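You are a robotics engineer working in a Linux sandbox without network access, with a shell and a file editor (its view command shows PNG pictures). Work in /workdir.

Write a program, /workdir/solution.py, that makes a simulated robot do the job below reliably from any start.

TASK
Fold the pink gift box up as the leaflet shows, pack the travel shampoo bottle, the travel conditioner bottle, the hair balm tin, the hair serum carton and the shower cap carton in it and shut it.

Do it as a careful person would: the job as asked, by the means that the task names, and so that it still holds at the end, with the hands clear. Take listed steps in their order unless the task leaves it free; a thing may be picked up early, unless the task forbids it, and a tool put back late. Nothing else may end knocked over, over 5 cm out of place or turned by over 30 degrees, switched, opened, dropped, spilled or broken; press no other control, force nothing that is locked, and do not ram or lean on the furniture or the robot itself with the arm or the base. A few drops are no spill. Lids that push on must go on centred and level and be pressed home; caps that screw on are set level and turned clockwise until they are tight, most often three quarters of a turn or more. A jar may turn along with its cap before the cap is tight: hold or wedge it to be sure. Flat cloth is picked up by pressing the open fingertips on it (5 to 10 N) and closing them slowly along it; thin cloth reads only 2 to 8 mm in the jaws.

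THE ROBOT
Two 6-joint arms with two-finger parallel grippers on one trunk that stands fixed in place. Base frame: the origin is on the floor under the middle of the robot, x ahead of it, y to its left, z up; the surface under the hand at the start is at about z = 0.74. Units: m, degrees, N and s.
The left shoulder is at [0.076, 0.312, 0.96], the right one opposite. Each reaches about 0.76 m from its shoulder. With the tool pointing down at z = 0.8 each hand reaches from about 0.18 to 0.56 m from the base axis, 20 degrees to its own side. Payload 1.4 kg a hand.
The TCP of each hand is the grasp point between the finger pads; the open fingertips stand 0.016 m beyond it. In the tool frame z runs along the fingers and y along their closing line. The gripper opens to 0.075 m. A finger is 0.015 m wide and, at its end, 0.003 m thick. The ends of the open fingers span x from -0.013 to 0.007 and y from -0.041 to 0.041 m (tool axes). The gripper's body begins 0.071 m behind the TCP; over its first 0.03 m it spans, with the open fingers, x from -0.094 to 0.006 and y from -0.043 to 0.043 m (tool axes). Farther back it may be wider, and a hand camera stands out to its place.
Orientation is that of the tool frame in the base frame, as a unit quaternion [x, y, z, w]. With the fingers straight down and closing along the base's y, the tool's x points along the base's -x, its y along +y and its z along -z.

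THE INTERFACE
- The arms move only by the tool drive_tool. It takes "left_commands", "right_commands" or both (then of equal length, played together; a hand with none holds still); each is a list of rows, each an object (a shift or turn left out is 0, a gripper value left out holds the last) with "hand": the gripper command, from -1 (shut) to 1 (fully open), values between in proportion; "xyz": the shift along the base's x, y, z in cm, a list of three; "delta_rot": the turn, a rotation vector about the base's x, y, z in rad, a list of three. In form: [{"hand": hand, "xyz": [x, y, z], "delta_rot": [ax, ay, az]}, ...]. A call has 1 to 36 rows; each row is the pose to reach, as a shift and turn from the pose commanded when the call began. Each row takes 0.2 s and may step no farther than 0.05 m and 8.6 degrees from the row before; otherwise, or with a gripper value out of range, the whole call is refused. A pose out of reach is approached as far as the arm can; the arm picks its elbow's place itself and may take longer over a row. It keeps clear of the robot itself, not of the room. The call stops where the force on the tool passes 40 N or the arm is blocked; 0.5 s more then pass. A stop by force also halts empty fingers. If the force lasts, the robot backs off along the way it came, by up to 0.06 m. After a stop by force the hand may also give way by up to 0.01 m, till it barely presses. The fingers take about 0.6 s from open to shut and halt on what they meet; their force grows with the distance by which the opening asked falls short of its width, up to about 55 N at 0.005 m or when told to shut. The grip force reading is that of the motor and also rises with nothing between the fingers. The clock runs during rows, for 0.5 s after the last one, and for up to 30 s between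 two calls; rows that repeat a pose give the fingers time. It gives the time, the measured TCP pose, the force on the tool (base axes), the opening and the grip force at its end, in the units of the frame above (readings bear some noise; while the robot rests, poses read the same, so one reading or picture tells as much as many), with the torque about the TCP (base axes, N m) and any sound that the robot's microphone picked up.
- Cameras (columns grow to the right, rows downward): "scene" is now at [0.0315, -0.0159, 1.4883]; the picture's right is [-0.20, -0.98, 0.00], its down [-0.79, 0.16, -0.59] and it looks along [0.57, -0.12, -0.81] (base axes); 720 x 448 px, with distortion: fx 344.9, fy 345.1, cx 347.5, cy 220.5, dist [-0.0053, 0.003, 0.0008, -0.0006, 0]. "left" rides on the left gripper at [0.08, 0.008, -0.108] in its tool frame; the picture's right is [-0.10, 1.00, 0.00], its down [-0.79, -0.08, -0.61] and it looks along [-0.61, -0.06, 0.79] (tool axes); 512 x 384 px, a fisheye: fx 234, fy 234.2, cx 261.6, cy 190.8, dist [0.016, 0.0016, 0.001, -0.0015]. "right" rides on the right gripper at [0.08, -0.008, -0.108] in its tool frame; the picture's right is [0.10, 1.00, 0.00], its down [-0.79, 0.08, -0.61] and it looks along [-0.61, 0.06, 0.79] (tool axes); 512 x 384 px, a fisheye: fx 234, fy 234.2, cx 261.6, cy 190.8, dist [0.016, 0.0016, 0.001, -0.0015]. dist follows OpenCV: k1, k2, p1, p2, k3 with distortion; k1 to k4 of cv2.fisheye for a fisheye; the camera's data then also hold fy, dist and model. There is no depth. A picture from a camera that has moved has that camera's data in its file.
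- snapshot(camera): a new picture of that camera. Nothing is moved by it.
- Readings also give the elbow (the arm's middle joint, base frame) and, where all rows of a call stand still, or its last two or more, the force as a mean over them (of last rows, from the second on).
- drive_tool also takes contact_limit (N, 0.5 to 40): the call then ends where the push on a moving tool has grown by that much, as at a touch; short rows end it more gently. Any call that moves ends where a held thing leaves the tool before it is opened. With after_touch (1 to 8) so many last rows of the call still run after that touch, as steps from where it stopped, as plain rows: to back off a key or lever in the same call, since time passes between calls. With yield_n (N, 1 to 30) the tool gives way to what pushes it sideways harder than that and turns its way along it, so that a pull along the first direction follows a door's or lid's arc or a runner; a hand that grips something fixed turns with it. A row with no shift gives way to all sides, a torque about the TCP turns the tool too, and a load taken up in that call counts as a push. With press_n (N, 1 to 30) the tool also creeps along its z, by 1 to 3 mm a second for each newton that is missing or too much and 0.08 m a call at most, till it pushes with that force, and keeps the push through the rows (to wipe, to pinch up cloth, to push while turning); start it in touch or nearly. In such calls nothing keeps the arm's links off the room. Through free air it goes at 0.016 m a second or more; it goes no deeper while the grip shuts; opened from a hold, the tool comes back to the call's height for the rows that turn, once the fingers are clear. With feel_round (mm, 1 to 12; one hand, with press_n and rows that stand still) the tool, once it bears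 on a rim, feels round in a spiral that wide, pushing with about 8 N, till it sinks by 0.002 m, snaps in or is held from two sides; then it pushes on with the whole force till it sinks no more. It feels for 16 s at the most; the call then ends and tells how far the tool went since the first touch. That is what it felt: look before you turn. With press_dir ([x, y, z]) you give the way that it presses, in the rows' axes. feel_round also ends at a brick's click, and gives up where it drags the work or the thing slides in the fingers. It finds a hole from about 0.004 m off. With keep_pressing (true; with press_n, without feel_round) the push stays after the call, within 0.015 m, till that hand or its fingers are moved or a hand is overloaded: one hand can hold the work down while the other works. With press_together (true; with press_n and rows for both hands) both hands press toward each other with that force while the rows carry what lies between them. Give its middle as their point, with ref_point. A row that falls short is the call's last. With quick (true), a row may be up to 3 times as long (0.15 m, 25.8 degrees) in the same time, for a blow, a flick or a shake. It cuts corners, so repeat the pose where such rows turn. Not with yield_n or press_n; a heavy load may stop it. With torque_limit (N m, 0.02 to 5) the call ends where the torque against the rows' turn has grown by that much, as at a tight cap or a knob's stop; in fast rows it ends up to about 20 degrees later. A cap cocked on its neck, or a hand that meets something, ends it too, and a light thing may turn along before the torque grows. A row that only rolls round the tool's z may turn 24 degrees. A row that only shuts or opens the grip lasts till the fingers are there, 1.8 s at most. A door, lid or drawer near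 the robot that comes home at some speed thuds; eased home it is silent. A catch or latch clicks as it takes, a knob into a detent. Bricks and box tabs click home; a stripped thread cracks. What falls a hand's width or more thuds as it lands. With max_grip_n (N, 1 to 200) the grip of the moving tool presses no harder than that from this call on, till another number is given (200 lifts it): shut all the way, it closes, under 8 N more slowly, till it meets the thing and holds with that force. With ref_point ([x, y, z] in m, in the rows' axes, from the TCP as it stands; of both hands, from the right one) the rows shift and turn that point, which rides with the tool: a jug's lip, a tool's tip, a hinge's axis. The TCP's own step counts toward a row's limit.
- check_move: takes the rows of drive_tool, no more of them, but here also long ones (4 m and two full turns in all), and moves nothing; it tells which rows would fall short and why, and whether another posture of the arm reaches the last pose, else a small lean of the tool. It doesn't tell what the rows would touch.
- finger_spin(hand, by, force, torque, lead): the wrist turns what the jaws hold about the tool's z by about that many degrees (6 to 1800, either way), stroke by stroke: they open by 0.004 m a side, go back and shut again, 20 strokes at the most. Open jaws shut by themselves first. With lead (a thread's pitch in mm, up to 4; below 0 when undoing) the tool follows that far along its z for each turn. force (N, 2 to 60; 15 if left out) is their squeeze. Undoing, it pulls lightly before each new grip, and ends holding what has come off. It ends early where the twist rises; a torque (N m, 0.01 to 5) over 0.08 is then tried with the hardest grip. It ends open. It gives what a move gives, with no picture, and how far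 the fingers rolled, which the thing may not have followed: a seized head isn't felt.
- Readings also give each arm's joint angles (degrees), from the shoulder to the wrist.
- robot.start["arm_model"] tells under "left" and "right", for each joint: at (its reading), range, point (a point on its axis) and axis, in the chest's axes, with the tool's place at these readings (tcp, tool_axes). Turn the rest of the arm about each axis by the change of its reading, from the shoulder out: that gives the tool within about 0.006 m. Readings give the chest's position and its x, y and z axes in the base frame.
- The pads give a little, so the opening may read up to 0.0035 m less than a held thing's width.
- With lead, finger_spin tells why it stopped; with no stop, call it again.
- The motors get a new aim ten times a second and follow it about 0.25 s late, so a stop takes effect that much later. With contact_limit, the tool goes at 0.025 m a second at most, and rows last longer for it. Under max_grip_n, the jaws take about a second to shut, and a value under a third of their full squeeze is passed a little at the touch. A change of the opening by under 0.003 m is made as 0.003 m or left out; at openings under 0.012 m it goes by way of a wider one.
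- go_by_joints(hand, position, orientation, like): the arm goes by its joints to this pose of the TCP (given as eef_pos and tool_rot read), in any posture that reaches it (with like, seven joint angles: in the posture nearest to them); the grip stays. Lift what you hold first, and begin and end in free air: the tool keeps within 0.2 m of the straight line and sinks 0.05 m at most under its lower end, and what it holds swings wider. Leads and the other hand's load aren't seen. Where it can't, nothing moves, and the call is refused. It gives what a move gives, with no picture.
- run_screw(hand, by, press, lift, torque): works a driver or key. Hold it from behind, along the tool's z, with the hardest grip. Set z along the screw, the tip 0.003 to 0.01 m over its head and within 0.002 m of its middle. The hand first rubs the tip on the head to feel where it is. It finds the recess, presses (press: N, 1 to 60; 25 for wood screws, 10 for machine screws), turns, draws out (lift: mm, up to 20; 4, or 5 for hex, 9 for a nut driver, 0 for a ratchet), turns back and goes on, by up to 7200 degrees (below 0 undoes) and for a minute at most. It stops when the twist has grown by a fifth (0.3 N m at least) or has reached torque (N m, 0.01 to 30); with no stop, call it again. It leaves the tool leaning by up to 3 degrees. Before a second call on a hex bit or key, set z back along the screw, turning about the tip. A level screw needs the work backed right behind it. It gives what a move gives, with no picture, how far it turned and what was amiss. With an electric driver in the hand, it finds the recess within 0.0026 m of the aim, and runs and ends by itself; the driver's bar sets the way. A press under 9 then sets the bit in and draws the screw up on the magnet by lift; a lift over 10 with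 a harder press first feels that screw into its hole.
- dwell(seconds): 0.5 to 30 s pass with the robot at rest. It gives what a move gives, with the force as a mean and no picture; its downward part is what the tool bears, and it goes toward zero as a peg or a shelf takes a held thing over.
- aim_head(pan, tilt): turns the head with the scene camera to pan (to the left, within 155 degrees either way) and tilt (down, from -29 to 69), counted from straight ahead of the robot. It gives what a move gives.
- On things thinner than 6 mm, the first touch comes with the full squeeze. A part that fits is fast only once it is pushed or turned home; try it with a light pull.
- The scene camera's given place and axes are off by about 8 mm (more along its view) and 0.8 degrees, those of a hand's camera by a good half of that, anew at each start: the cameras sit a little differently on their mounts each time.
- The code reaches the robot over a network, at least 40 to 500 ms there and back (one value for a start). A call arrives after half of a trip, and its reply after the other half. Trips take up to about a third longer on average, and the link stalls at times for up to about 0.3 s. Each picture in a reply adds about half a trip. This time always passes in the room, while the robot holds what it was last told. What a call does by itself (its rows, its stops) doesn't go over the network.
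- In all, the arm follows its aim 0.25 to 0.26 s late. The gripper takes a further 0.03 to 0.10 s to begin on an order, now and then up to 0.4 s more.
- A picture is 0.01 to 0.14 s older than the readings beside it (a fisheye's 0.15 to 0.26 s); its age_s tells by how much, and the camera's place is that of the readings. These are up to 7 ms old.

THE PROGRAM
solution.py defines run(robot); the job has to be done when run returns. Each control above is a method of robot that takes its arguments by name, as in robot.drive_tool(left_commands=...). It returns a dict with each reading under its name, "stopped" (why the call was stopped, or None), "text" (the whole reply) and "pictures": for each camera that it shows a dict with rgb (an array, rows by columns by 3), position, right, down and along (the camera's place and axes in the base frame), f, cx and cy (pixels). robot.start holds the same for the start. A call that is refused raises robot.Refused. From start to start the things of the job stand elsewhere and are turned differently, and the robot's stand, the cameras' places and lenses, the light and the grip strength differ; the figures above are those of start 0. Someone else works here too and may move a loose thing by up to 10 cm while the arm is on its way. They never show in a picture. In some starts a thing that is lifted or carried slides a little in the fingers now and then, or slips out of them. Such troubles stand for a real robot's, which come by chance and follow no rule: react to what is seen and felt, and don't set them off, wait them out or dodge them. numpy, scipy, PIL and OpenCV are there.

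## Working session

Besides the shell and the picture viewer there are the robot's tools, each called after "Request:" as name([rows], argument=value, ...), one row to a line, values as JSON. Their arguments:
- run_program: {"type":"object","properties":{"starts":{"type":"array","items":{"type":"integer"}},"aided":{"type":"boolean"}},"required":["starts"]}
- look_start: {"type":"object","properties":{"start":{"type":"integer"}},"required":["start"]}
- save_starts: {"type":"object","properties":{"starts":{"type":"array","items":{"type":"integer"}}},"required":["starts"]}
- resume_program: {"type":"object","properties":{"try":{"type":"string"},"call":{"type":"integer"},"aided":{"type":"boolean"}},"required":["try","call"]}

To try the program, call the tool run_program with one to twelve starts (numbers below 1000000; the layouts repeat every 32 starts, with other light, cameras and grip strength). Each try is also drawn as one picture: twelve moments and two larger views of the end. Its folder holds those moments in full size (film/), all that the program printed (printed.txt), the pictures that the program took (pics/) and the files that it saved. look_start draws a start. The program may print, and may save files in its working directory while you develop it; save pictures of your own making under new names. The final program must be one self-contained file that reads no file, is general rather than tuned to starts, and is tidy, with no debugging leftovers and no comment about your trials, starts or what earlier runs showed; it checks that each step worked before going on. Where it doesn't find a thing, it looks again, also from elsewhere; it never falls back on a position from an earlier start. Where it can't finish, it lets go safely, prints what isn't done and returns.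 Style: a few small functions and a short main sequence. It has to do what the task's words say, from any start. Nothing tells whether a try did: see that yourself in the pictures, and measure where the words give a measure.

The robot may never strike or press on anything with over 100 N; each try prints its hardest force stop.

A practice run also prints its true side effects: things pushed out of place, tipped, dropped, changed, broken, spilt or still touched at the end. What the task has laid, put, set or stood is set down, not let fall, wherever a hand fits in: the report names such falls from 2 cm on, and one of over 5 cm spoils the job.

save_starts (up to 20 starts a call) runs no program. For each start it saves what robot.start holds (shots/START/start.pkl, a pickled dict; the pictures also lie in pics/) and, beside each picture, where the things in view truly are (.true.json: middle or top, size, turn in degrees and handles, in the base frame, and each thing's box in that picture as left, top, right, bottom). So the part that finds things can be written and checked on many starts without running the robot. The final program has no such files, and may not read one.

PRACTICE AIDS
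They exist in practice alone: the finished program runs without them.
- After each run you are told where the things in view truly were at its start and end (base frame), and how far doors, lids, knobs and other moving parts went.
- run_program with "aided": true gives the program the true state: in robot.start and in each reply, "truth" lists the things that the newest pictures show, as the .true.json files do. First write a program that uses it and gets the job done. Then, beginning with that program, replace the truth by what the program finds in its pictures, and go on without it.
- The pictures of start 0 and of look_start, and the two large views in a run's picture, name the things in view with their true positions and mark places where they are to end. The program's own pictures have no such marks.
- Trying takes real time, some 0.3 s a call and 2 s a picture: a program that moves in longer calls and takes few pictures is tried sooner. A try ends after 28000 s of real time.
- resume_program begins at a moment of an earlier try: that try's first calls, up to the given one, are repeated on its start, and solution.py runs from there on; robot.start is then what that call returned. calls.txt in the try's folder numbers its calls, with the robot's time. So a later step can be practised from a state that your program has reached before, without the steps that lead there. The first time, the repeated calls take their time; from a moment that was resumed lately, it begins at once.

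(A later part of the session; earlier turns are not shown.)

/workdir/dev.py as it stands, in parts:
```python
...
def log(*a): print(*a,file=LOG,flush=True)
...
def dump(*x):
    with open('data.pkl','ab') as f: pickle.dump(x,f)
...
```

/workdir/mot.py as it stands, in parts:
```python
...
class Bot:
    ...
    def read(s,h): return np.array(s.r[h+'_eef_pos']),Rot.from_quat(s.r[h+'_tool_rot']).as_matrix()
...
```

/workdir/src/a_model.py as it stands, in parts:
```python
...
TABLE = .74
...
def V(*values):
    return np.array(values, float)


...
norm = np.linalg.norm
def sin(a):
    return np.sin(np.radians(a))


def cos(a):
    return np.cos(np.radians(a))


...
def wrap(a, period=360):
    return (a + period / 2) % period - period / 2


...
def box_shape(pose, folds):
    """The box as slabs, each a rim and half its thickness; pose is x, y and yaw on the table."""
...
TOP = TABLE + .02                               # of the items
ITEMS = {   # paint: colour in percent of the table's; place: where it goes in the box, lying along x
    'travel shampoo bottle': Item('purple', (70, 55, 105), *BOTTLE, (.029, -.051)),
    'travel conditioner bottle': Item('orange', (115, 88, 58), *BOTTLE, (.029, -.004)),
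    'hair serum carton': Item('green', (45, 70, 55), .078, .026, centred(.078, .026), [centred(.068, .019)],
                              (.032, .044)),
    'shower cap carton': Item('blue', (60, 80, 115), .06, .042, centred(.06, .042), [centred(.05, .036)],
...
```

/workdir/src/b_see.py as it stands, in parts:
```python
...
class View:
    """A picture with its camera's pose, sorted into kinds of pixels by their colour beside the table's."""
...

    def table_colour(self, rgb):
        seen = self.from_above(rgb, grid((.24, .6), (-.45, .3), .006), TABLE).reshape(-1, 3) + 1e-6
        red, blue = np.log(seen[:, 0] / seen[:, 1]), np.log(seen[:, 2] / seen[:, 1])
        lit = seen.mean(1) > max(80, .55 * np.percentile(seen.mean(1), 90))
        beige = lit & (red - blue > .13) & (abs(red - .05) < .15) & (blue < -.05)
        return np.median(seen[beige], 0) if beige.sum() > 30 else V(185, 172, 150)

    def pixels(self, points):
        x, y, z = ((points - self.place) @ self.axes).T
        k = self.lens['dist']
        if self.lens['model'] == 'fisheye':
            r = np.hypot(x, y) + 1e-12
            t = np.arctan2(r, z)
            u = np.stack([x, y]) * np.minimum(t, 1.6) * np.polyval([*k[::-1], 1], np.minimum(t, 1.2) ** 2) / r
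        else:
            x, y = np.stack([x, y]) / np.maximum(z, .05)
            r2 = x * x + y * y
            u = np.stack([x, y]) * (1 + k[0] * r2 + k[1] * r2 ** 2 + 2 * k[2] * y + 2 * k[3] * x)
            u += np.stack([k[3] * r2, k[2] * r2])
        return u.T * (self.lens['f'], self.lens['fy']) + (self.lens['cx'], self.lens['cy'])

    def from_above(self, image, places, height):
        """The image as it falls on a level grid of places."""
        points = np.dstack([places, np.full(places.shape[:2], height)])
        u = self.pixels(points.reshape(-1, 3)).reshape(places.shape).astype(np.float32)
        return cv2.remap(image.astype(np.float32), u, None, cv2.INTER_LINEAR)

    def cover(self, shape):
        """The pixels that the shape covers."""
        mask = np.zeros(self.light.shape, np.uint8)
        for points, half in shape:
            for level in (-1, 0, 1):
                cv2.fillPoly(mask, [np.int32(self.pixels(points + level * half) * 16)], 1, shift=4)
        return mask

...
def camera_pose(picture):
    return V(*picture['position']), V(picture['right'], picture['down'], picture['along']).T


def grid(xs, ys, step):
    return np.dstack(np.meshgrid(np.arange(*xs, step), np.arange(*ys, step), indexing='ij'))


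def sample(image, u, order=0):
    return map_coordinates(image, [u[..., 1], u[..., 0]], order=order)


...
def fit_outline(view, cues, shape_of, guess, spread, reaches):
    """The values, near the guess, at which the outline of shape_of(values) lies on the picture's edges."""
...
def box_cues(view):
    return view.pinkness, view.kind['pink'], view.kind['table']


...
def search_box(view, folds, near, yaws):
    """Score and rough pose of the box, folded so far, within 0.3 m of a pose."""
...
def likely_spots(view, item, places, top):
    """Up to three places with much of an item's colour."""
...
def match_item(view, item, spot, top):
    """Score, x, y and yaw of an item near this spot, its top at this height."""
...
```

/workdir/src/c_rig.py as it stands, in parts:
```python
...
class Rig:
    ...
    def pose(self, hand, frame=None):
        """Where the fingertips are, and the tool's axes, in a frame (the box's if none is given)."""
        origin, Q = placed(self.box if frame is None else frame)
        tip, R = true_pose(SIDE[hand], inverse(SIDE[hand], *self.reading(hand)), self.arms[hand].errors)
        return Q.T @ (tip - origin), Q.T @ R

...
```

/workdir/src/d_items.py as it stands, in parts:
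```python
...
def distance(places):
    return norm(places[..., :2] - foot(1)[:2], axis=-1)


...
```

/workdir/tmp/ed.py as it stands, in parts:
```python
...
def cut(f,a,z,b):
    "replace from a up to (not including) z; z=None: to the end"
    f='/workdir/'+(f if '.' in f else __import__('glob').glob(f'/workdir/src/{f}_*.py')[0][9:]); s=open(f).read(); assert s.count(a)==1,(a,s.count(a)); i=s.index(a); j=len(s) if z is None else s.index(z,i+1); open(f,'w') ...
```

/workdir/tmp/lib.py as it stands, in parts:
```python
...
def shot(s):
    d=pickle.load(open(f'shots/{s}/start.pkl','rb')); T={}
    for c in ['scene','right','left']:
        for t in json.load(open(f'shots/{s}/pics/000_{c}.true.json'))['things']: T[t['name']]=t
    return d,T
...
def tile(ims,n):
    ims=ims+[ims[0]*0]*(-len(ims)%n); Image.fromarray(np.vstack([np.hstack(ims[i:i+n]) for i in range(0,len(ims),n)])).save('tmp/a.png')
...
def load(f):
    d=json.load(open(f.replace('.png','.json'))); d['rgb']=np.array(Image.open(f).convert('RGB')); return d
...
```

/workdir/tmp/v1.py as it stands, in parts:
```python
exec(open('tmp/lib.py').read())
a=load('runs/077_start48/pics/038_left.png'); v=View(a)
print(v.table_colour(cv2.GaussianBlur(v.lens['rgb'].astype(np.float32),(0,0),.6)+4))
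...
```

```bash
cd /workdir && cat > tmp/v2.py <<'E'
exec(open('tmp/lib.py').read())
np.set_printoptions(precision=3)
for s in range(32):
    d,T=shot(s)
    b=T['pink gift box']
    out=f"{s:2d} box({b['centre'][0]:.2f},{b['centre'][1]:.2f},{wrap(b['yaw']-180):.0f}) "
    for n,it in ITEMS.items():
        if n in T:
            t=T[n]; p=V(*t['centre'][:2],t['yaw']); out+=f"{it.colour[0]}({p[0]:.2f},{p[1]:.2f},{p[2]:.0f}|{distance(p):.2f}) "
    print(out)
print([ (n,T[n]['size']) for n in ITEMS])
E
python3 tmp/v2.py
```

```text
 0 box(0.46,-0.17,-16) p(0.52,0.21,-56|0.47) o(0.32,0.16,165|0.30) g(0.64,0.11,29|0.61) b(0.51,0.11,-103|0.49) w(0.47,0.34,72|0.42) 
 1 box(0.46,-0.28,-15) p(0.37,0.04,57|0.40) o(0.66,0.14,110|0.62) g(0.62,-0.04,175|0.66) b(0.52,0.04,123|0.53) w(0.55,0.25,-28|0.49) 
 2 box(0.41,-0.22,38) p(0.41,0.05,-15|0.43) o(0.40,0.15,-165|0.37) g(0.62,-0.03,170|0.65) b(0.55,0.18,145|0.51) w(0.52,0.05,54|0.53) 
 3 box(0.47,-0.19,11) p(0.43,0.16,-39|0.40) o(0.26,0.09,-95|0.29) g(0.61,0.06,-70|0.60) b(0.56,0.26,174|0.50) w(0.32,0.22,-7|0.27) 
 4 box(0.41,-0.22,-20) p(0.32,0.18,-129|0.29) o(0.48,0.04,-62|0.50) g(0.59,0.08,-118|0.57) b(0.59,0.20,-88|0.54) w(0.43,0.20,29|0.38) 
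 5 box(0.43,-0.12,-25) p(0.53,0.15,101|0.49) o(0.28,0.18,168|0.25) g(0.61,0.11,29|0.59) b(0.42,0.27,-170|0.36) w(0.60,0.31,-132|0.54) 
 6 box(0.47,-0.17,-23) p(0.32,0.09,-132|0.33) o(0.45,0.17,110|0.41) g(0.53,0.24,-124|0.48) b(0.34,0.20,4|0.30) w(0.56,0.07,-35|0.55) 
 7 box(0.49,-0.25,25) p(0.56,0.14,-31|0.53) o(0.62,0.24,-167|0.56) g(0.68,0.06,117|0.67) b(0.57,-0.01,136|0.60) w(0.43,0.16,21|0.39) 
 8 box(0.47,-0.19,12) p(0.54,0.07,-33|0.53) o(0.39,0.11,5|0.38) g(0.67,0.05,102|0.66) b(0.59,0.21,61|0.54) w(0.37,0.21,-166|0.33) 
 9 box(0.46,-0.26,-9) p(0.48,0.02,14|0.50) o(0.29,0.04,-62|0.34) g(0.50,0.23,-154|0.45) b(0.63,0.14,-52|0.59) w(0.38,0.11,84|0.37) 
10 box(0.49,-0.31,-28) p(0.45,-0.05,-75|0.52) o(0.55,0.00,-87|0.57) g(0.70,0.04,-93|0.69) b(0.60,0.10,19|0.58) w(0.49,0.15,-98|0.45) 
11 box(0.38,-0.10,-31) p(0.54,0.13,162|0.51) o(0.29,0.15,92|0.28) g(0.48,0.28,-10|0.42) b(0.67,0.17,-123|0.62) w(0.66,0.28,15|0.60) 
12 box(0.49,-0.28,3) p(0.41,-0.04,-32|0.48) o(0.39,0.12,-26|0.37) g(0.67,-0.02,142|0.69) b(0.51,0.02,129|0.53) w(0.48,0.19,82|0.44) 
13 box(0.48,-0.28,-23) p(0.39,-0.02,43|0.46) o(0.42,0.14,98|0.39) g(0.59,-0.04,-30|0.63) b(0.71,0.11,37|0.68) w(0.54,0.18,43|0.50) 
14 box(0.41,-0.27,-32) p(0.42,0.20,23|0.37) o(0.32,-0.00,92|0.40) g(0.41,-0.01,-168|0.46) b(0.64,0.03,20|0.64) w(0.56,0.17,41|0.51) 
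15 box(0.51,-0.23,-8) p(0.67,0.04,-154|0.66) o(0.60,0.18,174|0.56) g(0.53,0.09,117|0.51) b(0.41,0.05,-159|0.43) w(0.43,0.18,86|0.38) 
16 box(0.50,-0.11,-20) p(0.46,0.32,10|0.40) o(0.70,0.22,-111|0.65) g(0.62,0.26,-64|0.56) b(0.59,0.39,41|0.54) w(0.39,0.14,-99|0.37) 
17 box(0.48,-0.22,-8) p(0.48,0.02,-31|0.51) o(0.53,0.26,-114|0.47) g(0.63,0.09,8|0.61) b(0.26,0.07,-82|0.30) w(0.52,0.14,138|0.48) 
18 box(0.50,-0.28,16) p(0.32,-0.05,116|0.44) o(0.61,0.12,144|0.58) g(0.58,0.04,2|0.59) b(0.39,0.12,-111|0.37) w(0.48,0.20,111|0.43) 
19 box(0.49,-0.18,-16) p(0.31,0.21,-133|0.26) o(0.50,0.09,-84|0.49) g(0.38,0.07,-89|0.40) b(0.62,0.20,163|0.56) w(0.45,0.30,131|0.39) 
20 box(0.50,-0.20,-8) p(0.49,0.10,112|0.47) o(0.32,0.00,42|0.40) g(0.55,0.28,-47|0.49) b(0.59,0.12,-99|0.56) w(0.40,0.17,123|0.37) 
21 box(0.47,-0.28,-13) p(0.56,0.06,8|0.56) o(0.43,0.07,130|0.44) g(0.70,0.06,-34|0.68) b(0.34,-0.03,-147|0.43) w(0.41,0.20,51|0.37) 
22 box(0.53,-0.15,-25) p(0.70,0.08,-99|0.68) o(0.57,0.26,-105|0.51) g(0.43,0.16,124|0.40) b(0.69,0.19,27|0.64) w(0.62,0.10,-78|0.59) 
23 box(0.46,-0.14,-17) p(0.45,0.11,-1|0.43) o(0.49,0.42,103|0.44) g(0.38,0.29,-22|0.32) b(0.63,0.26,89|0.57) w(0.35,0.11,-131|0.35) 
24 box(0.49,-0.09,12) p(0.40,0.32,-12|0.34) o(0.55,0.22,-33|0.50) g(0.31,0.15,105|0.29) b(0.51,0.39,-101|0.45) w(0.42,0.22,-152|0.37) 
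25 box(0.42,-0.23,10) p(0.53,0.18,-164|0.48) o(0.41,0.10,170|0.41) g(0.57,0.09,123|0.55) b(0.30,0.04,12|0.36) w(0.65,0.04,47|0.65) 
26 box(0.48,-0.27,-11) p(0.43,0.20,-108|0.39) o(0.35,-0.03,-61|0.44) g(0.60,-0.03,-69|0.63) b(0.48,0.03,-34|0.50) w(0.54,0.13,-162|0.51) 
27 box(0.42,-0.27,30) p(0.49,0.26,70|0.43) o(0.36,-0.01,53|0.43) g(0.55,0.10,166|0.53) b(0.64,0.05,0|0.64) w(0.49,0.02,101|0.51) 
28 box(0.50,-0.08,-13) p(0.38,0.19,159|0.34) o(0.67,0.24,-77|0.61) g(0.52,0.28,-86|0.46) b(0.40,0.30,161|0.34) w(0.55,0.40,-109|0.50) 
29 box(0.50,-0.24,-7) p(0.60,-0.02,-11|0.63) o(0.46,0.06,-16|0.46) g(0.58,0.10,-79|0.56) b(0.74,0.05,101|0.72) w(0.54,0.21,12|0.49) 
30 box(0.51,-0.24,-13) p(0.49,0.08,-23|0.48) o(0.44,0.18,180|0.39) g(0.70,0.10,-103|0.67) b(0.61,0.07,36|0.60) w(0.40,-0.01,-110|0.46) 
31 box(0.55,-0.23,-16) p(0.47,0.01,82|0.50) o(0.37,0.03,42|0.41) g(0.63,0.00,-70|0.64) b(0.53,0.23,139|0.48) w(0.44,0.16,-141|0.40) 
[('travel shampoo bottle', [0.09, 0.036, 0.02]), ('travel conditioner bottle', [0.09, 0.036, 0.02]), ('hair serum carton', [0.078, 0.026, 0.021]), ('shower cap carton', [0.06, 0.042, 0.019]), ('hair balm tin', [0.051, 0.051, 0.02])]
```

```bash
cd /workdir && cat > tmp/v3.py <<'E'
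exec(open('tmp/lib.py').read())
np.set_printoptions(precision=2)
def mode_colour(v,rgb):
    seen = v.from_above(rgb, grid((.24, .6), (-.45, .3), .006), TABLE).reshape(-1, 3) + 1e-6
    lit = seen[seen.mean(1) > max(70, .55 * np.percentile(seen.mean(1), 90))]
    ch=np.log(lit[:,::2]/lit[:,1:2])
    return lit,ch
rows=[]
for s in sorted(map(int,os.listdir('shots'))):
    d,T=shot(s); b=T['pink gift box']; pose=V(*b['centre'][:2],b['yaw']-180)
    for c in ('scene','left','right'):
        v=View(d['pictures'][c]); rgb=cv2.GaussianBlur(v.lens['rgb'].astype(np.float32),(0,0),.6)+4
        cur=v.table_colour(rgb)
        pl=grid((.27,.6),(-.45,.3),.006); seen=v.from_above(rgb,pl,TABLE)
        cov=v.from_above(cv2.dilate(v.cover(box_shape(pose,{})),np.ones((25,25))),pl,TABLE)>0
        inn=v.from_above(cv2.erode(v.cover(box_shape(pose,{})),np.ones((15,15))),pl,TABLE)>.9
        lit=seen.mean(2)>75
        t=np.median(seen[lit&~cov],0); p=np.median(seen[lit&inn],0) if (lit&inn).sum()>50 else t*np.nan
        f=lambda x:np.log(x[::2]/x[1])
        rows.append((s,c,*f(t),t.mean(),*(f(p)-f(t)),*(f(cur)-f(t))))
A=np.array([r[2:] for r in rows]); 
for c in ('scene','left','right'):
    B=A[[r[1]==c for r in rows]]; print(c); print(np.nanpercentile(B,[0,2,10,50,90,98,100],axis=0))
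for r in rows:
    if np.hypot(*r[-2:])>.03: print(r[:2],V(*r[2:]))
E
python3 tmp/v3.py
```

```text
scene
[[ -0.1   -0.23 134.13   0.09   0.13  -0.01  -0.21]
 [ -0.03  -0.21 142.2    0.18   0.16  -0.    -0.1 ]
 [  0.04  -0.18 146.4    0.2    0.18  -0.    -0.01]
 [  0.07  -0.15 162.87   0.21   0.18   0.    -0.  ]
 [  0.1   -0.11 179.31   0.22   0.19   0.     0.  ]
 [  0.13  -0.09 189.18   0.23   0.2    0.11   0.  ]
 [  0.16  -0.05 194.29   0.23   0.21   0.21   0.01]]
left
[[  0.    -0.23 147.88   0.05   0.1   -0.01  -0.02]
 [  0.02  -0.21 150.38   0.06   0.13  -0.    -0.01]
 [  0.03  -0.18 158.13   0.17   0.17  -0.    -0.  ]
 [  0.07  -0.14 171.95   0.21   0.18  -0.     0.  ]
 [  0.11  -0.11 195.54   0.22   0.19   0.     0.  ]
 [  0.14  -0.09 217.78   0.22   0.19   0.01   0.01]
 [  0.14  -0.09 244.77   0.23   0.19   0.02   0.01]]
right
[[  0.01  -0.19 150.48   0.05   0.15  -0.    -0.02]
 [  0.02  -0.19 153.15   0.1    0.16  -0.    -0.01]
 [  0.03  -0.17 158.64   0.16   0.17  -0.    -0.01]
 [  0.07  -0.14 177.88   0.21   0.17   0.    -0.  ]
 [  0.11  -0.11 199.29   0.22   0.18   0.01   0.  ]
 [  0.13  -0.09 210.95   0.23   0.18   0.01   0.  ]
 [  0.14  -0.09 237.3    0.23   0.19   0.01   0.  ]]
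(40, 'scene') [ -0.1   -0.05 164.51   0.22   0.18   0.19  -0.21]
(1001, 'scene') [ -0.07  -0.09 179.38   0.2    0.18   0.21  -0.15]
(1003, 'scene') [  0.08  -0.12 155.06   0.22   0.16  -0.    -0.03]
```

```bash
cd /workdir && cat > tmp/e1.py <<'E'
import sys; sys.path.insert(0,'tmp')
from ed import *
cut('b','    def table_colour(self, rgb):','    def pixels(self, points):','''    def table_colour(self, rgb):
        """The beige that most pixels on the table top have, or have the box's pink beside."""
        seen = self.from_above(rgb, grid((.24, .6), (-.45, .3), .006), TABLE).reshape(-1, 3) + 1e-6
        seen = seen[seen.mean(1) > max(80, .55 * np.percentile(seen.mean(1), 90))]
        tints, bins = np.log(seen[:, ::2] / seen[:, 1:2]), grid((-.5, .5), (-.5, .5), .01)
        counts = cv2.GaussianBlur(np.histogram2d(*tints.T, 100, [(-.505, .495)] * 2)[0], (0, 0), 2.5)
        votes = (counts + np.roll(counts, (-21, -18), (0, 1))) * np.exp(-30 * norm(bins - (.07, -.14), axis=2) ** 2)
        beige = norm(tints - bins.reshape(-1, 2)[votes.argmax()], axis=1) < .08
        return np.median(seen[beige], 0) if beige.sum() > 30 else V(185, 172, 150)

''')
E
cat tmp/ed.py; python3 tmp/e1.py; sed -n 20,40p src/b_see.py; python3 tmp/v3.py | tail -12
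```

```text
def sub(f,a,b):
    f='/workdir/'+(f if '.' in f else __import__('glob').glob(f'/workdir/src/{f}_*.py')[0][9:]); s=open(f).read(); assert s.count(a)==1,(a,s.count(a)); open(f,'w').write(s.replace(a,b))
def cut(f,a,z,b):
    "replace from a up to (not including) z; z=None: to the end"
    f='/workdir/'+(f if '.' in f else __import__('glob').glob(f'/workdir/src/{f}_*.py')[0][9:]); s=open(f).read(); assert s.count(a)==1,(a,s.count(a)); i=s.index(a); j=len(s) if z is None else s.index(z,i+1); open(f,'w').write(s[:i]+b+s[j:])
                     & (self.light > .15) for name, (a, b) in HUES.items()}
        plain = np.hypot(red, blue) < .085
        self.kind.update(table=plain & (self.light > .42), dark=self.light < .52, bright=self.light > .52,
                         white=(strength < .085) & ~plain & (self.light > .85))
        glare = picture['rgb'][..., 0] > 248
        self.kind['pink'] |= glare & (blue > .15) & (red > -.05)
        self.kind['table'] |= glare & (abs(blue) < .08)
        self.rgb = rgb
        self.pinkness = rgb[..., 0] + rgb[..., 2] - 2 * rgb[..., 1]

    def table_colour(self, rgb):
        """The beige that most pixels on the table top have, or have the box's pink beside."""
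        seen = self.from_above(rgb, grid((.24, .6), (-.45, .3), .006), TABLE).reshape(-1, 3) + 1e-6
        seen = seen[seen.mean(1) > max(80, .55 * np.percentile(seen.mean(1), 90))]
        tints, bins = np.log(seen[:, ::2] / seen[:, 1:2]), grid((-.5, .5), (-.5, .5), .01)
        counts = cv2.GaussianBlur(np.histogram2d(*tints.T, 100, [(-.505, .495)] * 2)[0], (0, 0), 2.5)
        votes = (counts + np.roll(counts, (-21, -18), (0, 1))) * np.exp(-30 * norm(bins - (.07, -.14), axis=2) ** 2)
        beige = norm(tints - bins.reshape(-1, 2)[votes.argmax()], axis=1) < .08
        return np.median(seen[beige], 0) if beige.sum() > 30 else V(185, 172, 150)

    def pixels(self, points):
 [  0.11  -0.11 195.54   0.22   0.19   0.     0.  ]
 [  0.14  -0.09 217.78   0.22   0.19   0.     0.01]
 [  0.14  -0.09 244.77   0.23   0.19   0.     0.01]]
right
[[  0.01  -0.19 150.48   0.05   0.15  -0.    -0.01]
 [  0.02  -0.19 153.15   0.1    0.16  -0.    -0.01]
 [  0.03  -0.17 158.64   0.16   0.17  -0.    -0.01]
 [  0.07  -0.14 177.88   0.21   0.17   0.    -0.  ]
 [  0.11  -0.11 199.29   0.22   0.18   0.     0.  ]
 [  0.13  -0.09 210.95   0.23   0.18   0.01   0.  ]
 [  0.14  -0.09 237.3    0.23   0.19   0.01   0.  ]]
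(1003, 'scene') [  0.08  -0.12 155.06   0.22   0.16  -0.    -0.03]
```

```bash
cd /workdir && cat > tmp/v4.py <<'E'
exec(open('tmp/lib.py').read())
import random
np.set_printoptions(precision=2)
def old(self, rgb):
    seen = self.from_above(rgb, grid((.24, .6), (-.45, .3), .006), TABLE).reshape(-1, 3) + 1e-6
    red, blue = np.log(seen[:, 0] / seen[:, 1]), np.log(seen[:, 2] / seen[:, 1])
    lit = seen.mean(1) > max(80, .55 * np.percentile(seen.mean(1), 90))
    beige = lit & (red - blue > .13) & (abs(red - .05) < .15) & (blue < -.05)
    return np.median(seen[beige], 0) if beige.sum() > 30 else V(185, 172, 150)
fs=[f for f in glob.glob('runs/07[0-7]_start*/pics/*.png') if 'start49' not in f]; random.seed(1); random.shuffle(fs); print(len(fs))
for f in fs[:1500]:
    v=View.__new__(View); p=load(f); v.lens=p; v.place,v.axes=camera_pose(p); rgb=cv2.GaussianBlur(p['rgb'].astype(np.float32),(0,0),.6)+4
    a,b=old(v,rgb),v.table_colour(rgb); g=lambda x:np.log(x[::2]/x[1])
    if norm(g(a)-g(b))>.02 or abs(a.mean()/b.mean()-1)>.05: print(f,g(a),g(b),int(a.mean()),int(b.mean()))
E
time python3 tmp/v4.py
```

```text
3645
runs/072_start31/pics/061_scene.png [ 0.02 -0.12] [ 0.01 -0.1 ] 135 143
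runs/071_start21/pics/027_right.png [ 0.05 -0.1 ] [ 0.04 -0.09] 189 203
runs/072_start31/pics/089_scene.png [ 0.03 -0.13] [ 0.01 -0.1 ] 131 145
runs/077_start42/pics/014_left.png [ 0.06 -0.11] [ 0.  -0.1] 152 164
runs/077_start42/pics/397_left.png [ 0.04 -0.1 ] [ 0.   -0.09] 119 158
runs/072_start31/pics/403_scene.png [ 0.03 -0.12] [ 0.01 -0.1 ] 125 140
runs/077_start40/pics/007_scene.png [ 0.06 -0.26] [-0.1  -0.06] 151 165
runs/072_start31/pics/359_scene.png [ 0.03 -0.12] [ 0.02 -0.1 ] 123 136
runs/072_start31/pics/485_scene.png [ 0.02 -0.12] [ 0.01 -0.1 ] 134 142
runs/070_start12/pics/312_scene.png [ 0.02 -0.13] [ 0.02 -0.11] 148 161
runs/072_start31/pics/236_scene.png [ 0.03 -0.11] [ 0.01 -0.11] 121 131
runs/072_start31/pics/202_scene.png [ 0.03 -0.11] [ 0.01 -0.1 ] 126 141
runs/072_start31/pics/372_scene.png [ 0.04 -0.11] [ 0.01 -0.1 ] 121 140
runs/077_start44/pics/123_right.png [ 0.05 -0.11] [ 0.04 -0.08] 204 216
runs/072_start31/pics/337_scene.png [ 0.03 -0.11] [ 0.02 -0.1 ] 122 135
runs/077_start42/pics/511_left.png [ 0.03 -0.11] [ 0.01 -0.1 ] 133 136
runs/070_start16/pics/012_left.png [ 0.04 -0.15] [ 0.02 -0.15] 238 242
runs/077_start42/pics/462_left.png [ 0.03 -0.12] [ 0.01 -0.1 ] 110 138
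runs/072_start31/pics/035_scene.png [ 0.02 -0.12] [ 0.01 -0.1 ] 134 143
runs/077_start42/pics/456_left.png [ 0.05 -0.11] [ 0.01 -0.1 ] 119 165
runs/077_start41/pics/143_right.png [ 0.03 -0.11] [ 0.03 -0.11] 160 173
runs/077_start42/pics/077_left.png [ 0.03 -0.13] [ 0.  -0.1] 129 150
runs/070_start18/pics/032_right.png [ 0.03 -0.14] [ 0.   -0.05] 242 254
runs/072_start31/pics/379_scene.png [ 0.03 -0.11] [ 0.01 -0.1 ] 126 139
runs/072_start31/pics/321_scene.png [ 0.03 -0.11] [ 0.01 -0.11] 120 130
runs/070_start12/pics/444_scene.png [ 0.03 -0.12] [ 0.02 -0.11] 155 167
runs/072_start31/pics/034_scene.png [ 0.02 -0.12] [ 0.01 -0.1 ] 132 143
runs/077_start42/pics/517_left.png [ 0.03 -0.11] [ 0.01 -0.1 ] 140 151
runs/072_start31/pics/402_scene.png [ 0.03 -0.11] [ 0.01 -0.1 ] 125 140
runs/072_start31/pics/253_scene.png [ 0.03 -0.12] [ 0.01 -0.1 ] 123 139
runs/070_start19/pics/349_scene.png [ 0.1 -0.2] [ 0.13 -0.21] 144 143
runs/073_start34/pics/291_right.png [ 0.11 -0.17] [ 0.13 -0.2 ] 181 141
runs/072_start29/pics/126_right.png [ 0.04 -0.13] [ 0.02 -0.09] 161 181
runs/077_start44/pics/120_right.png [ 0.06 -0.12] [ 0.04 -0.08] 198 223
runs/072_start31/pics/136_scene.png [ 0.02 -0.12] [ 0.02 -0.1 ] 134 142
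runs/072_start31/pics/339_scene.png [ 0.03 -0.12] [ 0.01 -0.1 ] 114 139
runs/072_start31/pics/465_scene.png [ 0.03 -0.11] [ 0.01 -0.1 ] 123 145
runs/072_start31/pics/029_right.png [ 0.02 -0.11] [ 0.02 -0.11] 148 168
runs/072_start31/pics/366_scene.png [ 0.03 -0.11] [ 0.01 -0.1 ] 125 139
runs/072_start31/pics/204_scene.png [ 0.04 -0.12] [ 0.01 -0.1 ] 122 141
runs/072_start28/pics/074_right.png [ 0.07 -0.08] [ 0.06 -0.07] 216 228
runs/072_start31/pics/289_scene.png [ 0.03 -0.11] [ 0.01 -0.1 ] 121 129
runs/070_start12/pics/133_right.png [ 0.05 -0.12] [ 0.03 -0.1 ] 183 199
runs/070_start12/pics/007_scene.png [ 0.03 -0.12] [ 0.01 -0.11] 165 174
runs/072_start31/pics/313_scene.png [ 0.04 -0.11] [ 0.01 -0.1 ] 112 142
runs/072_start31/pics/227_scene.png [ 0.02 -0.12] [ 0.01 -0.1 ] 130 145
runs/072_start31/pics/022_scene.png [ 0.02 -0.12] [ 0.01 -0.1 ] 134 143
runs/077_start42/pics/019_left.png [ 0.04 -0.12] [ 0.01 -0.09] 165 168
runs/072_start31/pics/000_right.png [ 0.02 -0.12] [ 0.02 -0.11] 163 172
runs/072_start31/pics/174_right.png [ 0.03 -0.13] [ 0.02 -0.1 ] 154 202
runs/072_start31/pics/297_scene.png [ 0.03 -0.11] [ 0.02 -0.11] 119 127
runs/077_start42/pics/147_left.png [ 0.02 -0.12] [ 0.01 -0.09] 128 155
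runs/070_start19/pics/159_scene.png [ 0.11 -0.19] [ 0.13 -0.2 ] 154 153
runs/077_start42/pics/441_left.png [ 0.05 -0.13] [ 0.01 -0.1 ] 119 153
runs/072_start31/pics/281_scene.png [ 0.03 -0.11] [ 0.02 -0.11] 119 127
runs/072_start31/pics/305_scene.png [ 0.03 -0.11] [ 0.02 -0.11] 122 132
runs/070_start12/pics/328_scene.png [ 0.02 -0.13] [ 0.02 -0.12] 146 156
real	0m58.964s
user	0m48.322s
sys	0m4.153s
```

```bash
cd /workdir && cat > tmp/v5.py <<'E'
exec(open('tmp/lib.py').read())
np.set_printoptions(precision=2)
for s in sorted(map(int,os.listdir('shots'))):
    if s<32: continue
    d,T=shot(s); b=T['pink gift box']; pose=V(*b['centre'][:2],b['yaw']-180)
    v=View(d['pictures']['scene']); 
    score,p=search_box(v,{},V(.45,-.15,0),np.arange(-180,180,4))
    fit = fit_outline(v, box_cues(v), lambda v: box_shape(v, {}), p, (.02, .02, 5), (10, 5, 3, 3))
    out=f'{s} {score:.0f} n{fit.count} e{norm(fit.values[:2]-pose[:2])*1000:.0f} '
    vis={t['name'] for t in json.load(open(f'shots/{s}/pics/000_scene.true.json'))['things']}
    places = (.45,.1) + grid((-.4, .4), (-.4, .4), .003)
    for n,it in ITEMS.items():
        ms=[match_item(v,it,sp,TOP) for sp in likely_spots(v,it,places,TOP)]
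        good=[m[0] for m in ms if n in T and norm(V(*m[1:3])-T[n]['centre'][:2])<.03]; bad=[m[0] for m in ms if m[0] not in good and all(norm(V(*m[1:3])-T[k]['centre'][:2])>.03 for k in ITEMS if k in T)]
        out+=f"{it.colour[0]}{'' if n in vis else '?'}{max(good+[0])*100:.0f}/{max(bad+[0])*100:.0f} "
    print(out)
E
time python3 tmp/v5.py
```

```text
40 1574 n176 e12 p82/0 o85/0 g89/0 b40/0 w89/33 
48 1111 n105 e7 p84/0 o86/0 g91/0 b88/0 w89/33 
1001 1326 n92 e31 p0/87 o88/0 g88/0 b0/90 w90/52 
1002 1462 n170 e23 p79/0 o85/0 g0/90 b0/87 w89/74 
1003 1556 n158 e5 p80/0 o89/28 g93/0 b88/0 w89/54 
1004 1397 n127 e5 p85/0 o86/0 g92/0 b86/0 w0/32 
1005 1494 n192 e20 p86/0 o87/0 g93/0 b89/0 w87/63 
1006 1554 n127 e12 p87/0 o90/26 g87/0 b87/0 w0/61 
1007 1208 n132 e20 p0/79 o0/25 g86/0 b85/0 w87/62 
1008 1009 n131 e6 p82/0 o85/23 g91/0 b86/0 w87/31 
1009 1597 n176 e6 p86/0 o45/24 g88/0 b88/0 w87/53 
1010 1694 n223 e12 p85/0 o69/0 g87/0 b89/0 w81/47 
1011 1268 n127 e15 p80/0 o86/25 g90/0 b0/81 w86/63 
1012 1249 n107 e11 p81/0 o86/0 g44/0 b86/0 w87/32 
1013 1462 n118 e2 p85/0 o87/25 g93/0 b88/0 w87/62 
1014 1359 n157 e7 p80/0 o87/32 g92/0 b84/0 w91/30 
1015 1360 n163 e20 p83/0 o0/55 g94/0 b0/0 w89/56 
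1016 720 n133 e5 p83/0 o87/0 g91/0 b67/0 w87/61 
1017 1896 n175 e11 p85/0 o89/0 g92/0 b88/0 w84/62 
1018 1517 n195 e8 p82/0 o89/0 g93/0 b86/0 w87/61 
1019 1612 n117 e1 p79/0 o88/0 g90/0 b84/0 w88/62 
1020 1231 n96 e23 p86/0 o0/85 g91/0 b90/0 w0/40 
1021 1256 n163 e4 p84/0 o86/29 g91/0 b86/0 w87/28 
1022 1644 n148 e12 p84/0 o88/0 g91/0 b90/0 w90/56 
1023 1429 n207 e8 p82/0 o89/0 g91/0 b0/0 w72/63 
1024 1631 n195 e18 p41/0 o90/0 g91/0 b87/0 w0/39 
1025 1655 n171 e19 p82/0 o86/0 g89/0 b84/0 w86/61 
1026 1726 n204 e18 p81/0 o82/27 g85/0 b0/0 w83/60 
1027 1489 n126 e11 p68/0 o87/0 g92/0 b0/0 w89/58 
1028 1798 n191 e9 p84/0 o87/0 g92/0 b87/0 w89/63 
1029 1755 n182 e11 p83/0 o91/0 g91/0 b86/0 w0/58 
1030 1556 n189 e5 p85/0 o62/25 g0/0 b88/0 w86/62 
1031 1563 n129 e15 p83/0 o85/0 g90/0 b87/0 w87/36 
1032 1300 n149 e10 p80/0 o86/0 g89/0 b86/0 w88/39 
1033 1694 n174 e10 p85/0 o93/26 g53/0 b88/0 w91/63 
1034 1847 n167 e9 p80/0 o87/0 g90/0 b84/0 w86/34 
1035 1704 n97 e11 p76/0 o86/0 g92/0 b83/0 w87/59 
1036 1719 n179 e20 p85/0 o89/0 g91/0 b87/0 w89/40 
1037 1814 n170 e8 p88/0 o88/0 g92/0 b89/0 w89/61 
1038 1574 n126 e18 p57/0 o88/0 g88/0 b74/0 w0/64 
real	1m41.843s
user	2m3.060s
sys	0m1.827s
```

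```bash
cd /workdir && cat > tmp/v6.py <<'E'
exec(open('tmp/lib.py').read())
import random
from multiprocessing import Pool
fs=[f for f in glob.glob('runs/07[0-7]_start*/pics/*left.png') if ('start49' not in f and 'start48' not in f or int(f.split('/')[-1][:3])<60)]; random.seed(1); random.shuffle(fs)
fs2=[f for f in glob.glob('runs/07[0-7]_start*/pics/*scene.png') if ('start49' not in f and 'start48' not in f or int(f.split('/')[-1][:3])<60)]; random.shuffle(fs2)
it=ITEMS['hair balm tin']
def ring(v,c,r0,r1,kind='white'):
    pts=V(*[(c[0]+r*cos(a),c[1]+r*sin(a),TOP) for r in np.linspace(r0,r1,3) for a in range(0,360,10)])
    return sample(v.kind[kind],v.pixels(pts)).mean()
def one(f):
    cv2.setNumThreads(1)
    v=View(load(f)); places=(.45,.1)+grid((-.4,.4),(-.4,.4),.003); out=[]
    for sp in likely_spots(v,it,places,TOP):
        m=match_item(v,it,sp,TOP); u=v.pixels(V((*m[1:3],TOP)))[0]; r=norm(v.pixels(V((m[1]+.03,m[2],TOP),(m[1],m[2]+.03,TOP)))-u,axis=1).max()*1.5+3; k=32/r
        im=cv2.warpAffine(v.lens['rgb'],V((k,0,32-k*u[0]),(0,k,32-k*u[1])),(64,64))
        out.append((f,m,ring(v,m[1:3],.017,.022),ring(v,m[1:3],.033,.037),norm(V(*m[1:3])-v.place[:2]),im))
    return out
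print(len(fs),len(fs2))
with Pool(2) as p: R=sum(p.map(one,fs[:700]+fs2[:250]),[])
pickle.dump(R,open('tmp/tin.pkl','wb'))
E
time python3 tmp/v6.py; cat > tmp/v7.py <<'E'
exec(open('tmp/lib.py').read())
R=pickle.load(open('tmp/tin.pkl','rb'))
S=sorted([r for r in R if .6<r[1][0]<.8 and (r[4]<.25 or 'scene' in r[0])],key=lambda r:-r[1][0]); print(len(R),len(S),sum(r[1][0]>.8 for r in R))
ims=[]
for r in S[::max(1,len(S)//130)][:160]:
    im=r[5].copy(); im=np.vstack([im,np.zeros((12,64,3),np.uint8)]); cv2.putText(im,f"{r[1][0]*100:.0f} {r[2]*10:.0f} {r[3]*10:.0f}"+'s'*('scene' in r[0]),(0,74),0,.35,(255,255,0)); ims.append(im)
tile(ims,16)
E
python3 tmp/v7.py
```

```text
917 2138
2850 324 352
real	9m12.976s
user	17m37.231s
sys	0m16.068s
```

View /workdir/tmp/a.png

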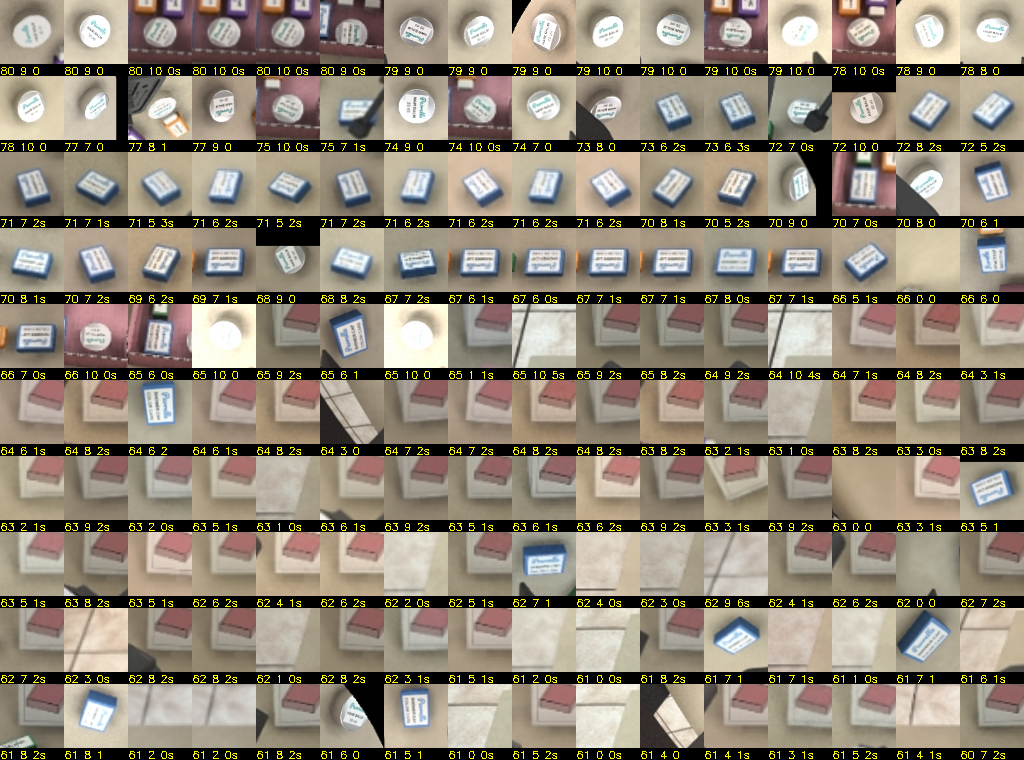

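```bash
cd /workdir && cat > tmp/v7.py <<'E'
exec(open('tmp/lib.py').read())
R=pickle.load(open('tmp/tin.pkl','rb'))
f=lambda r:r[1][0]+.3*(r[2]-3*r[3]-.7)
S=sorted([r for r in R if .6<f(r)<.79 and (r[4]<.25 or 'scene' in r[0])],key=lambda r:-f(r)); print(len(R),len(S))
ims=[]
for r in S[:112]:
    im=r[5].copy(); im=np.vstack([im,np.zeros((12,64,3),np.uint8)]); cv2.putText(im,f"{f(r)*100:.0f} {r[1][0]*100:.0f}"+'s'*('scene' in r[0]),(0,74),0,.35,(255,255,0)); ims.append(im)
tile(ims,16)
v=View(load('runs/077_start48/pics/038_left.png')); it=ITEMS['hair balm tin']; print(match_item(v,it,V(.391,.143),TOP))
print([(r[0],r[1][0],r[2],r[3]) for r in R if r[1][0]>.76 and f(r)<.72])
E
python3 tmp/v7.py
```

```text
2850 44
(np.float32(0.73970866), np.float64(0.39549999999999996), np.float64(0.14149999999999996), np.int64(180))
[('runs/072_start52/pics/389_left.png', np.float32(0.7754182), np.float64(0.21296296296296297), np.float64(0.027777777777777776)), ('runs/072_start35/pics/104_left.png', np.float32(0.77134705), np.float64(0.7685185185185185), np.float64(0.09259259259259259))]
```

View /workdir/tmp/a.png

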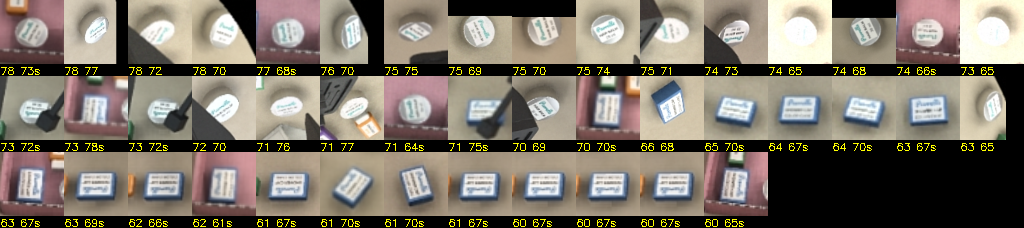

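```bash
cd /workdir && for r in runs/07[0-7]_start*; do awk -v r=$(basename $r) '/^== [0-9]+ /{on=($2==13)} on&&/locate.*BW/{l=$(NF-1)" "$NF; getline; o=($0~/meet the robot|out of reach/)?substr($0,index($0,"row"),110):""; print r,l,o; exit}' $r/log.txt; done | sed 's/\/[-0-9]*//g' | awk '{b=substr($2,3); l=substr($3,4); print b+l, $0}' | sort -n | head -22 | cut -c1-170; echo; grep -h "out of reach" runs/07[0-7]_start*/log.txt | grep -v "slide_item\|pick>" | sed -E 's/^[0-9]+ [0-9]+s ([^ ]+).*\(row [0-9]+: (.{0,50}).*/\1 \2/; s/:[0-9]+//' | sort | uniq -c | sort -rn | head -20
```

```text
34 077_start39 BW37 LID-3 row 6 (row 6: the arm would meet the robot's body; 
35 077_start43 BW37 LID-2 
35 077_start47 BW36 LID-1 row 12 (row 12: the arm would meet the robot's body
37 077_start41 BW38 LID-1 row 7 (row 7: the arm would meet the robot's body; 
42 077_start42 BW37 LID5 
42 077_start50 BW36 LID6 
44 071_start25 BW37 LID7 
45 071_start24 BW37 LID8 
46 077_start44 BW36 LID10 
47 077_start46 BW37 LID10 
50 071_start26 BW36 LID14 
50 077_start45 BW37 LID13 
51 070_start12 BW29 LID22 
51 070_start17 BW34 LID17 
52 070_start11 BW25 LID27 
54 070_start18 BW35 LID19 
54 071_start21 BW37 LID17 
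54 072_start35 BW38 LID16 
55 072_start32 BW39 LID16 
56 071_start20 BW37 LID19 
56 072_start29 BW40 LID16 
56 072_start52 BW38 LID18 

      7 fold_back_ear>sweep_ear the arm would meet the other arm; sho
      6 attempt>roll_wing the arm would meet the robot's body; 
      5 fold_far_side>lever_blank the arm would meet the other arm; sho
      4 shut>tuck_flap the arm would meet the other arm; sh
      3 swing_lid_over>release the arm would meet the other arm; shor
      1 attempt>roll_wing the arm would meet the robot's body
```

```bash
cd /workdir && grep "out of reach" runs/07[0-7]_start*/log.txt | grep -v "slide_item\|pick>\|roll_wing" | sed -E 's/runs.//; s/.log.txt//; s/(left|right) hand out of reach, approached as far as the arm can:/\1/; s/the arm would//' | cut -c1-210; ./lg 077 49 1 | cut -c1-200 | head -50
```

```text
070_start17:268 490s fold_back_ear>sweep_ear:1277  r[8 -5 3]a2F[1 0 -1]o0 | LB155 right row 1 (row 1:  meet the other arm; sho
070_start17:270 492s fold_back_ear>sweep_ear:1277  r[8 -4 4]a2F[0 1 0]o0 | LB156 right row 1 (row 1:  meet the other arm; sho
070_start17:272 494s fold_back_ear>sweep_ear:1277  r[8 -4 4]a2F[1 1 -1]o0 | LB156 right row 1 (row 1:  meet the other arm; sho
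070_start18:275 482s fold_back_ear>sweep_ear:1277  r[9 -2 3]a2F[3 1 -1]o0 |  right row 1 (row 1:  meet the other arm; sho
070_start19:240 447s fold_back_ear>sweep_ear:1277  r[3 -13 2]a2F[2 1 0]o0 | LB140 right row 1 (row 1:  meet the other arm; sho
070_start19:242 449s fold_back_ear>sweep_ear:1277  r[2 -13 2]a1F[1 1 1]o0 |  right row 1 (row 1:  meet the other arm; sho
070_start19:244 450s fold_back_ear>sweep_ear:1277  r[1 -13 2]a1F[-1 2 1]o0 |  right row 1 (row 1:  meet the other arm; sho
070_start19:470 905s shut>tuck_flap:1588  l[-96 85 44]a19F[2 0 1]o67 | box[-117 150 1 41 0] left row 10 (row 10:  meet the other arm; sh
070_start19:515 978s shut>tuck_flap:1588  l[-99 88 45]a19F[1 0 1]o67 | box[-119 149 1 40 0] left row 10 (row 10:  meet the other arm; sh
070_start19:560 1052s shut>tuck_flap:1588  l[-95 91 45]a18F[1 0 0]o67 | box[-113 153 1 38 0] left row 10 (row 10:  meet the other arm; sh
070_start19:605 1125s shut>tuck_flap:1588  l[-95 92 46]a19F[1 0 0]o67 | box[-106 157 1 39 0] left row 10 (row 10:  meet the other arm; sh
071_start25:154 358s fold_far_side>lever_blank:1206  l[1 1 -1]a1F[4 -1 -24]o0 r[6 1 -10]a1F[-8 3 -3]o61 | box[-24 -8 61 0 40] RS39 LS5 BW11 LID5 right row 6 (row 6:  meet the other arm; sho
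071_start25:159 367s fold_far_side>lever_blank:1206  l[1 1 -1]a1F[4 -1 -23]o0 r[4 6 -10]a2F[-7 2 -3]o61 | box[-25 -9 63 0 41] LS6 RS40 BW12 LID5 right row 6 (row 6:  meet the other arm; sho
071_start25:164 376s fold_far_side>lever_blank:1206  l[1 1 -1]a1F[4 -2 -24]o0 r[-3 3 -3]a2F[-6 1 -3]o61 | box[-27 -9 66 0 44] RS43 LS6 BW13 LID6 right row 6 (row 6:  meet the other arm; sho
071_start25:169 386s fold_far_side>lever_blank:1206  l[1 1 -1]a1F[3 -2 -23]o0 r[0 7 -6]a2F[-6 1 -3]o61 | box[-26 -9 65 0 43] LS6 RS42 BW13 LID6 right row 6 (row 6:  meet the other arm; sho
071_start25:190 430s fold_far_side>lever_blank:1206  l[2 -1 -1]a1F[3 -3 -24]o0 r[-8 2 -8]a4F[-7 1 -2]o60 | box[-28 -8 62 1 41] RS40 LS22 FW3 BW12 LID5 right row 6 (row 6:  meet the other arm; sho
072_start33:461 1049s swing_lid_over>release:1072  l[-1 2 -77]a1F[-1 0 0]o34 |  left row 1 (row 1:  meet the other arm; shor
072_start34:425 841s swing_lid_over>release:1070  l[-6 8 -4]a2F[1 -3 -9]o9 |  left row 2 (row 2:  meet the other arm; shor
072_start34:427 843s swing_lid_over>release:1072  l[-13 12 -84]a3F[0 -2 1]o35 |  left row 1 (row 1:  meet the other arm; shor
== 1 make room call 28 robot 49s
29 view:689 scene | box[-2 4 1 0 0]
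 = find_items green[4 -5 0] white[3 -4 0] blue[2 -5 2] purple[3 -5 1] orange[2 -5 -2]
 = find_items blue[3 0 0]
32 grasp:923 l[0 -1 2]F[0 0 0]o66 | blue[250 4 -1 -72 0]
33 set_gr642 l[-1 1 -1]F[0 0 0]o0
34 set_gr642 l[-1 1 -1]F[0 0 0]o66
35 let_go935 l[-1 2 -2]F[0 0 0]o66
 = find_items green[4 -5 0] white[2 -4 0] blue[2 -4 0] purple[3 -5 1] orange[2 -5 -2]
 = find_items blue[3 -2 0]
40 slide_888 l[-2 0 36]F[1 -2 0]o0 | left:meet the robot 
41 settle649 l[0 0 0]F[1 -1 1]o0
42 slide_893 l[-58 -34 31]a10F[0 0 0]o0 | left:meet the robot 
43 settle649 l[0 0 1]F[0 0 0]o0
 = find_items purple[5 -2 1] blue[4 0 -2]
 = find_items blue[4 -2 0]
49 slide_888 l[0 1 37]F[-1 1 0]o0 | left:meet the robot 
50 settle649 l[0 0 0]F[0 0 0]o0
51 slide_893 l[-57 -34 27]a10F[0 -2 -10]o0 | left:meet the robot 
52 settle649 l[-1 -1 2]F[0 0 -1]o0
 = find_items purple[5 -1 1] blue[4 -1 0]
 = find_items blue[5 -3 0]
58 slide_888 l[1 0 36]F[0 0 0]o0 | left:meet the robot 
59 settle649 l[0 0 0]F[1 -1 0]o0
60 slide_893 l[-56 -36 27]a10F[0 -2 -9]o0 | left:meet the robot 
61 settle649 l[0 0 1]F[1 -2 -4]o0
 = find_items purple[5 -2 1] blue[5 0 -4]
 = find_items blue[4 -2 0]
67 slide_888 l[1 0 37]F[0 0 0]o0 | left:meet the robot 
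68 settle649 l[0 1 0]F[0 -2 1]o0
69 slide_893 l[-57 -35 27]a10F[-3 -1 -10]o0 | left:meet the robot 
70 settle649 l[0 0 1]F[0 0 -3]o0
 = find_items purple[4 -1 3] blue[4 -1 -4]
 = find_items blue[5 -3 0]
76 slide_888 l[1 -1 37]F[0 0 -1]o0 | left:meet the robot 
77 settle649 l[0 0 0]F[0 1 0]o0
78 slide_893 l[-56 -37 27]a11F[0 -2 -9]o0 | left:meet the robot 
79 settle649 l[0 0 2]F[-1 0 -2]o0
 = find_items purple[4 -2 1] blue[4 0 -4]
 = find_items blue[4 -2 0]
85 slide_888 l[0 0 38]F[-1 -1 0]o0 | left:meet the robot 
86 settle649 l[0 1 0]F[0 -1 0]o0
87 slide_893 l[-57 -36 27]a10F[-1 -2 -9]o0 | left:meet the robot 
88 settle649 l[-1 -1 1]F[1 0 -2]o0
 = find_items purple[5 -2 3] blue[3 -1 -4]
 = find_items blue[4 -2 0]
94 slide_888 l[0 0 38]F[0 0 0]o0 | left:meet the robot 
95 settle649 l[0 0 0]F[0 0 0]o0
96 slide_893 l[-57 -34 27]a10F[0 -2 -10]o0 | left:meet the robot 
97 settle649 l[0 0 2]F[-1 1 -3]o0
```

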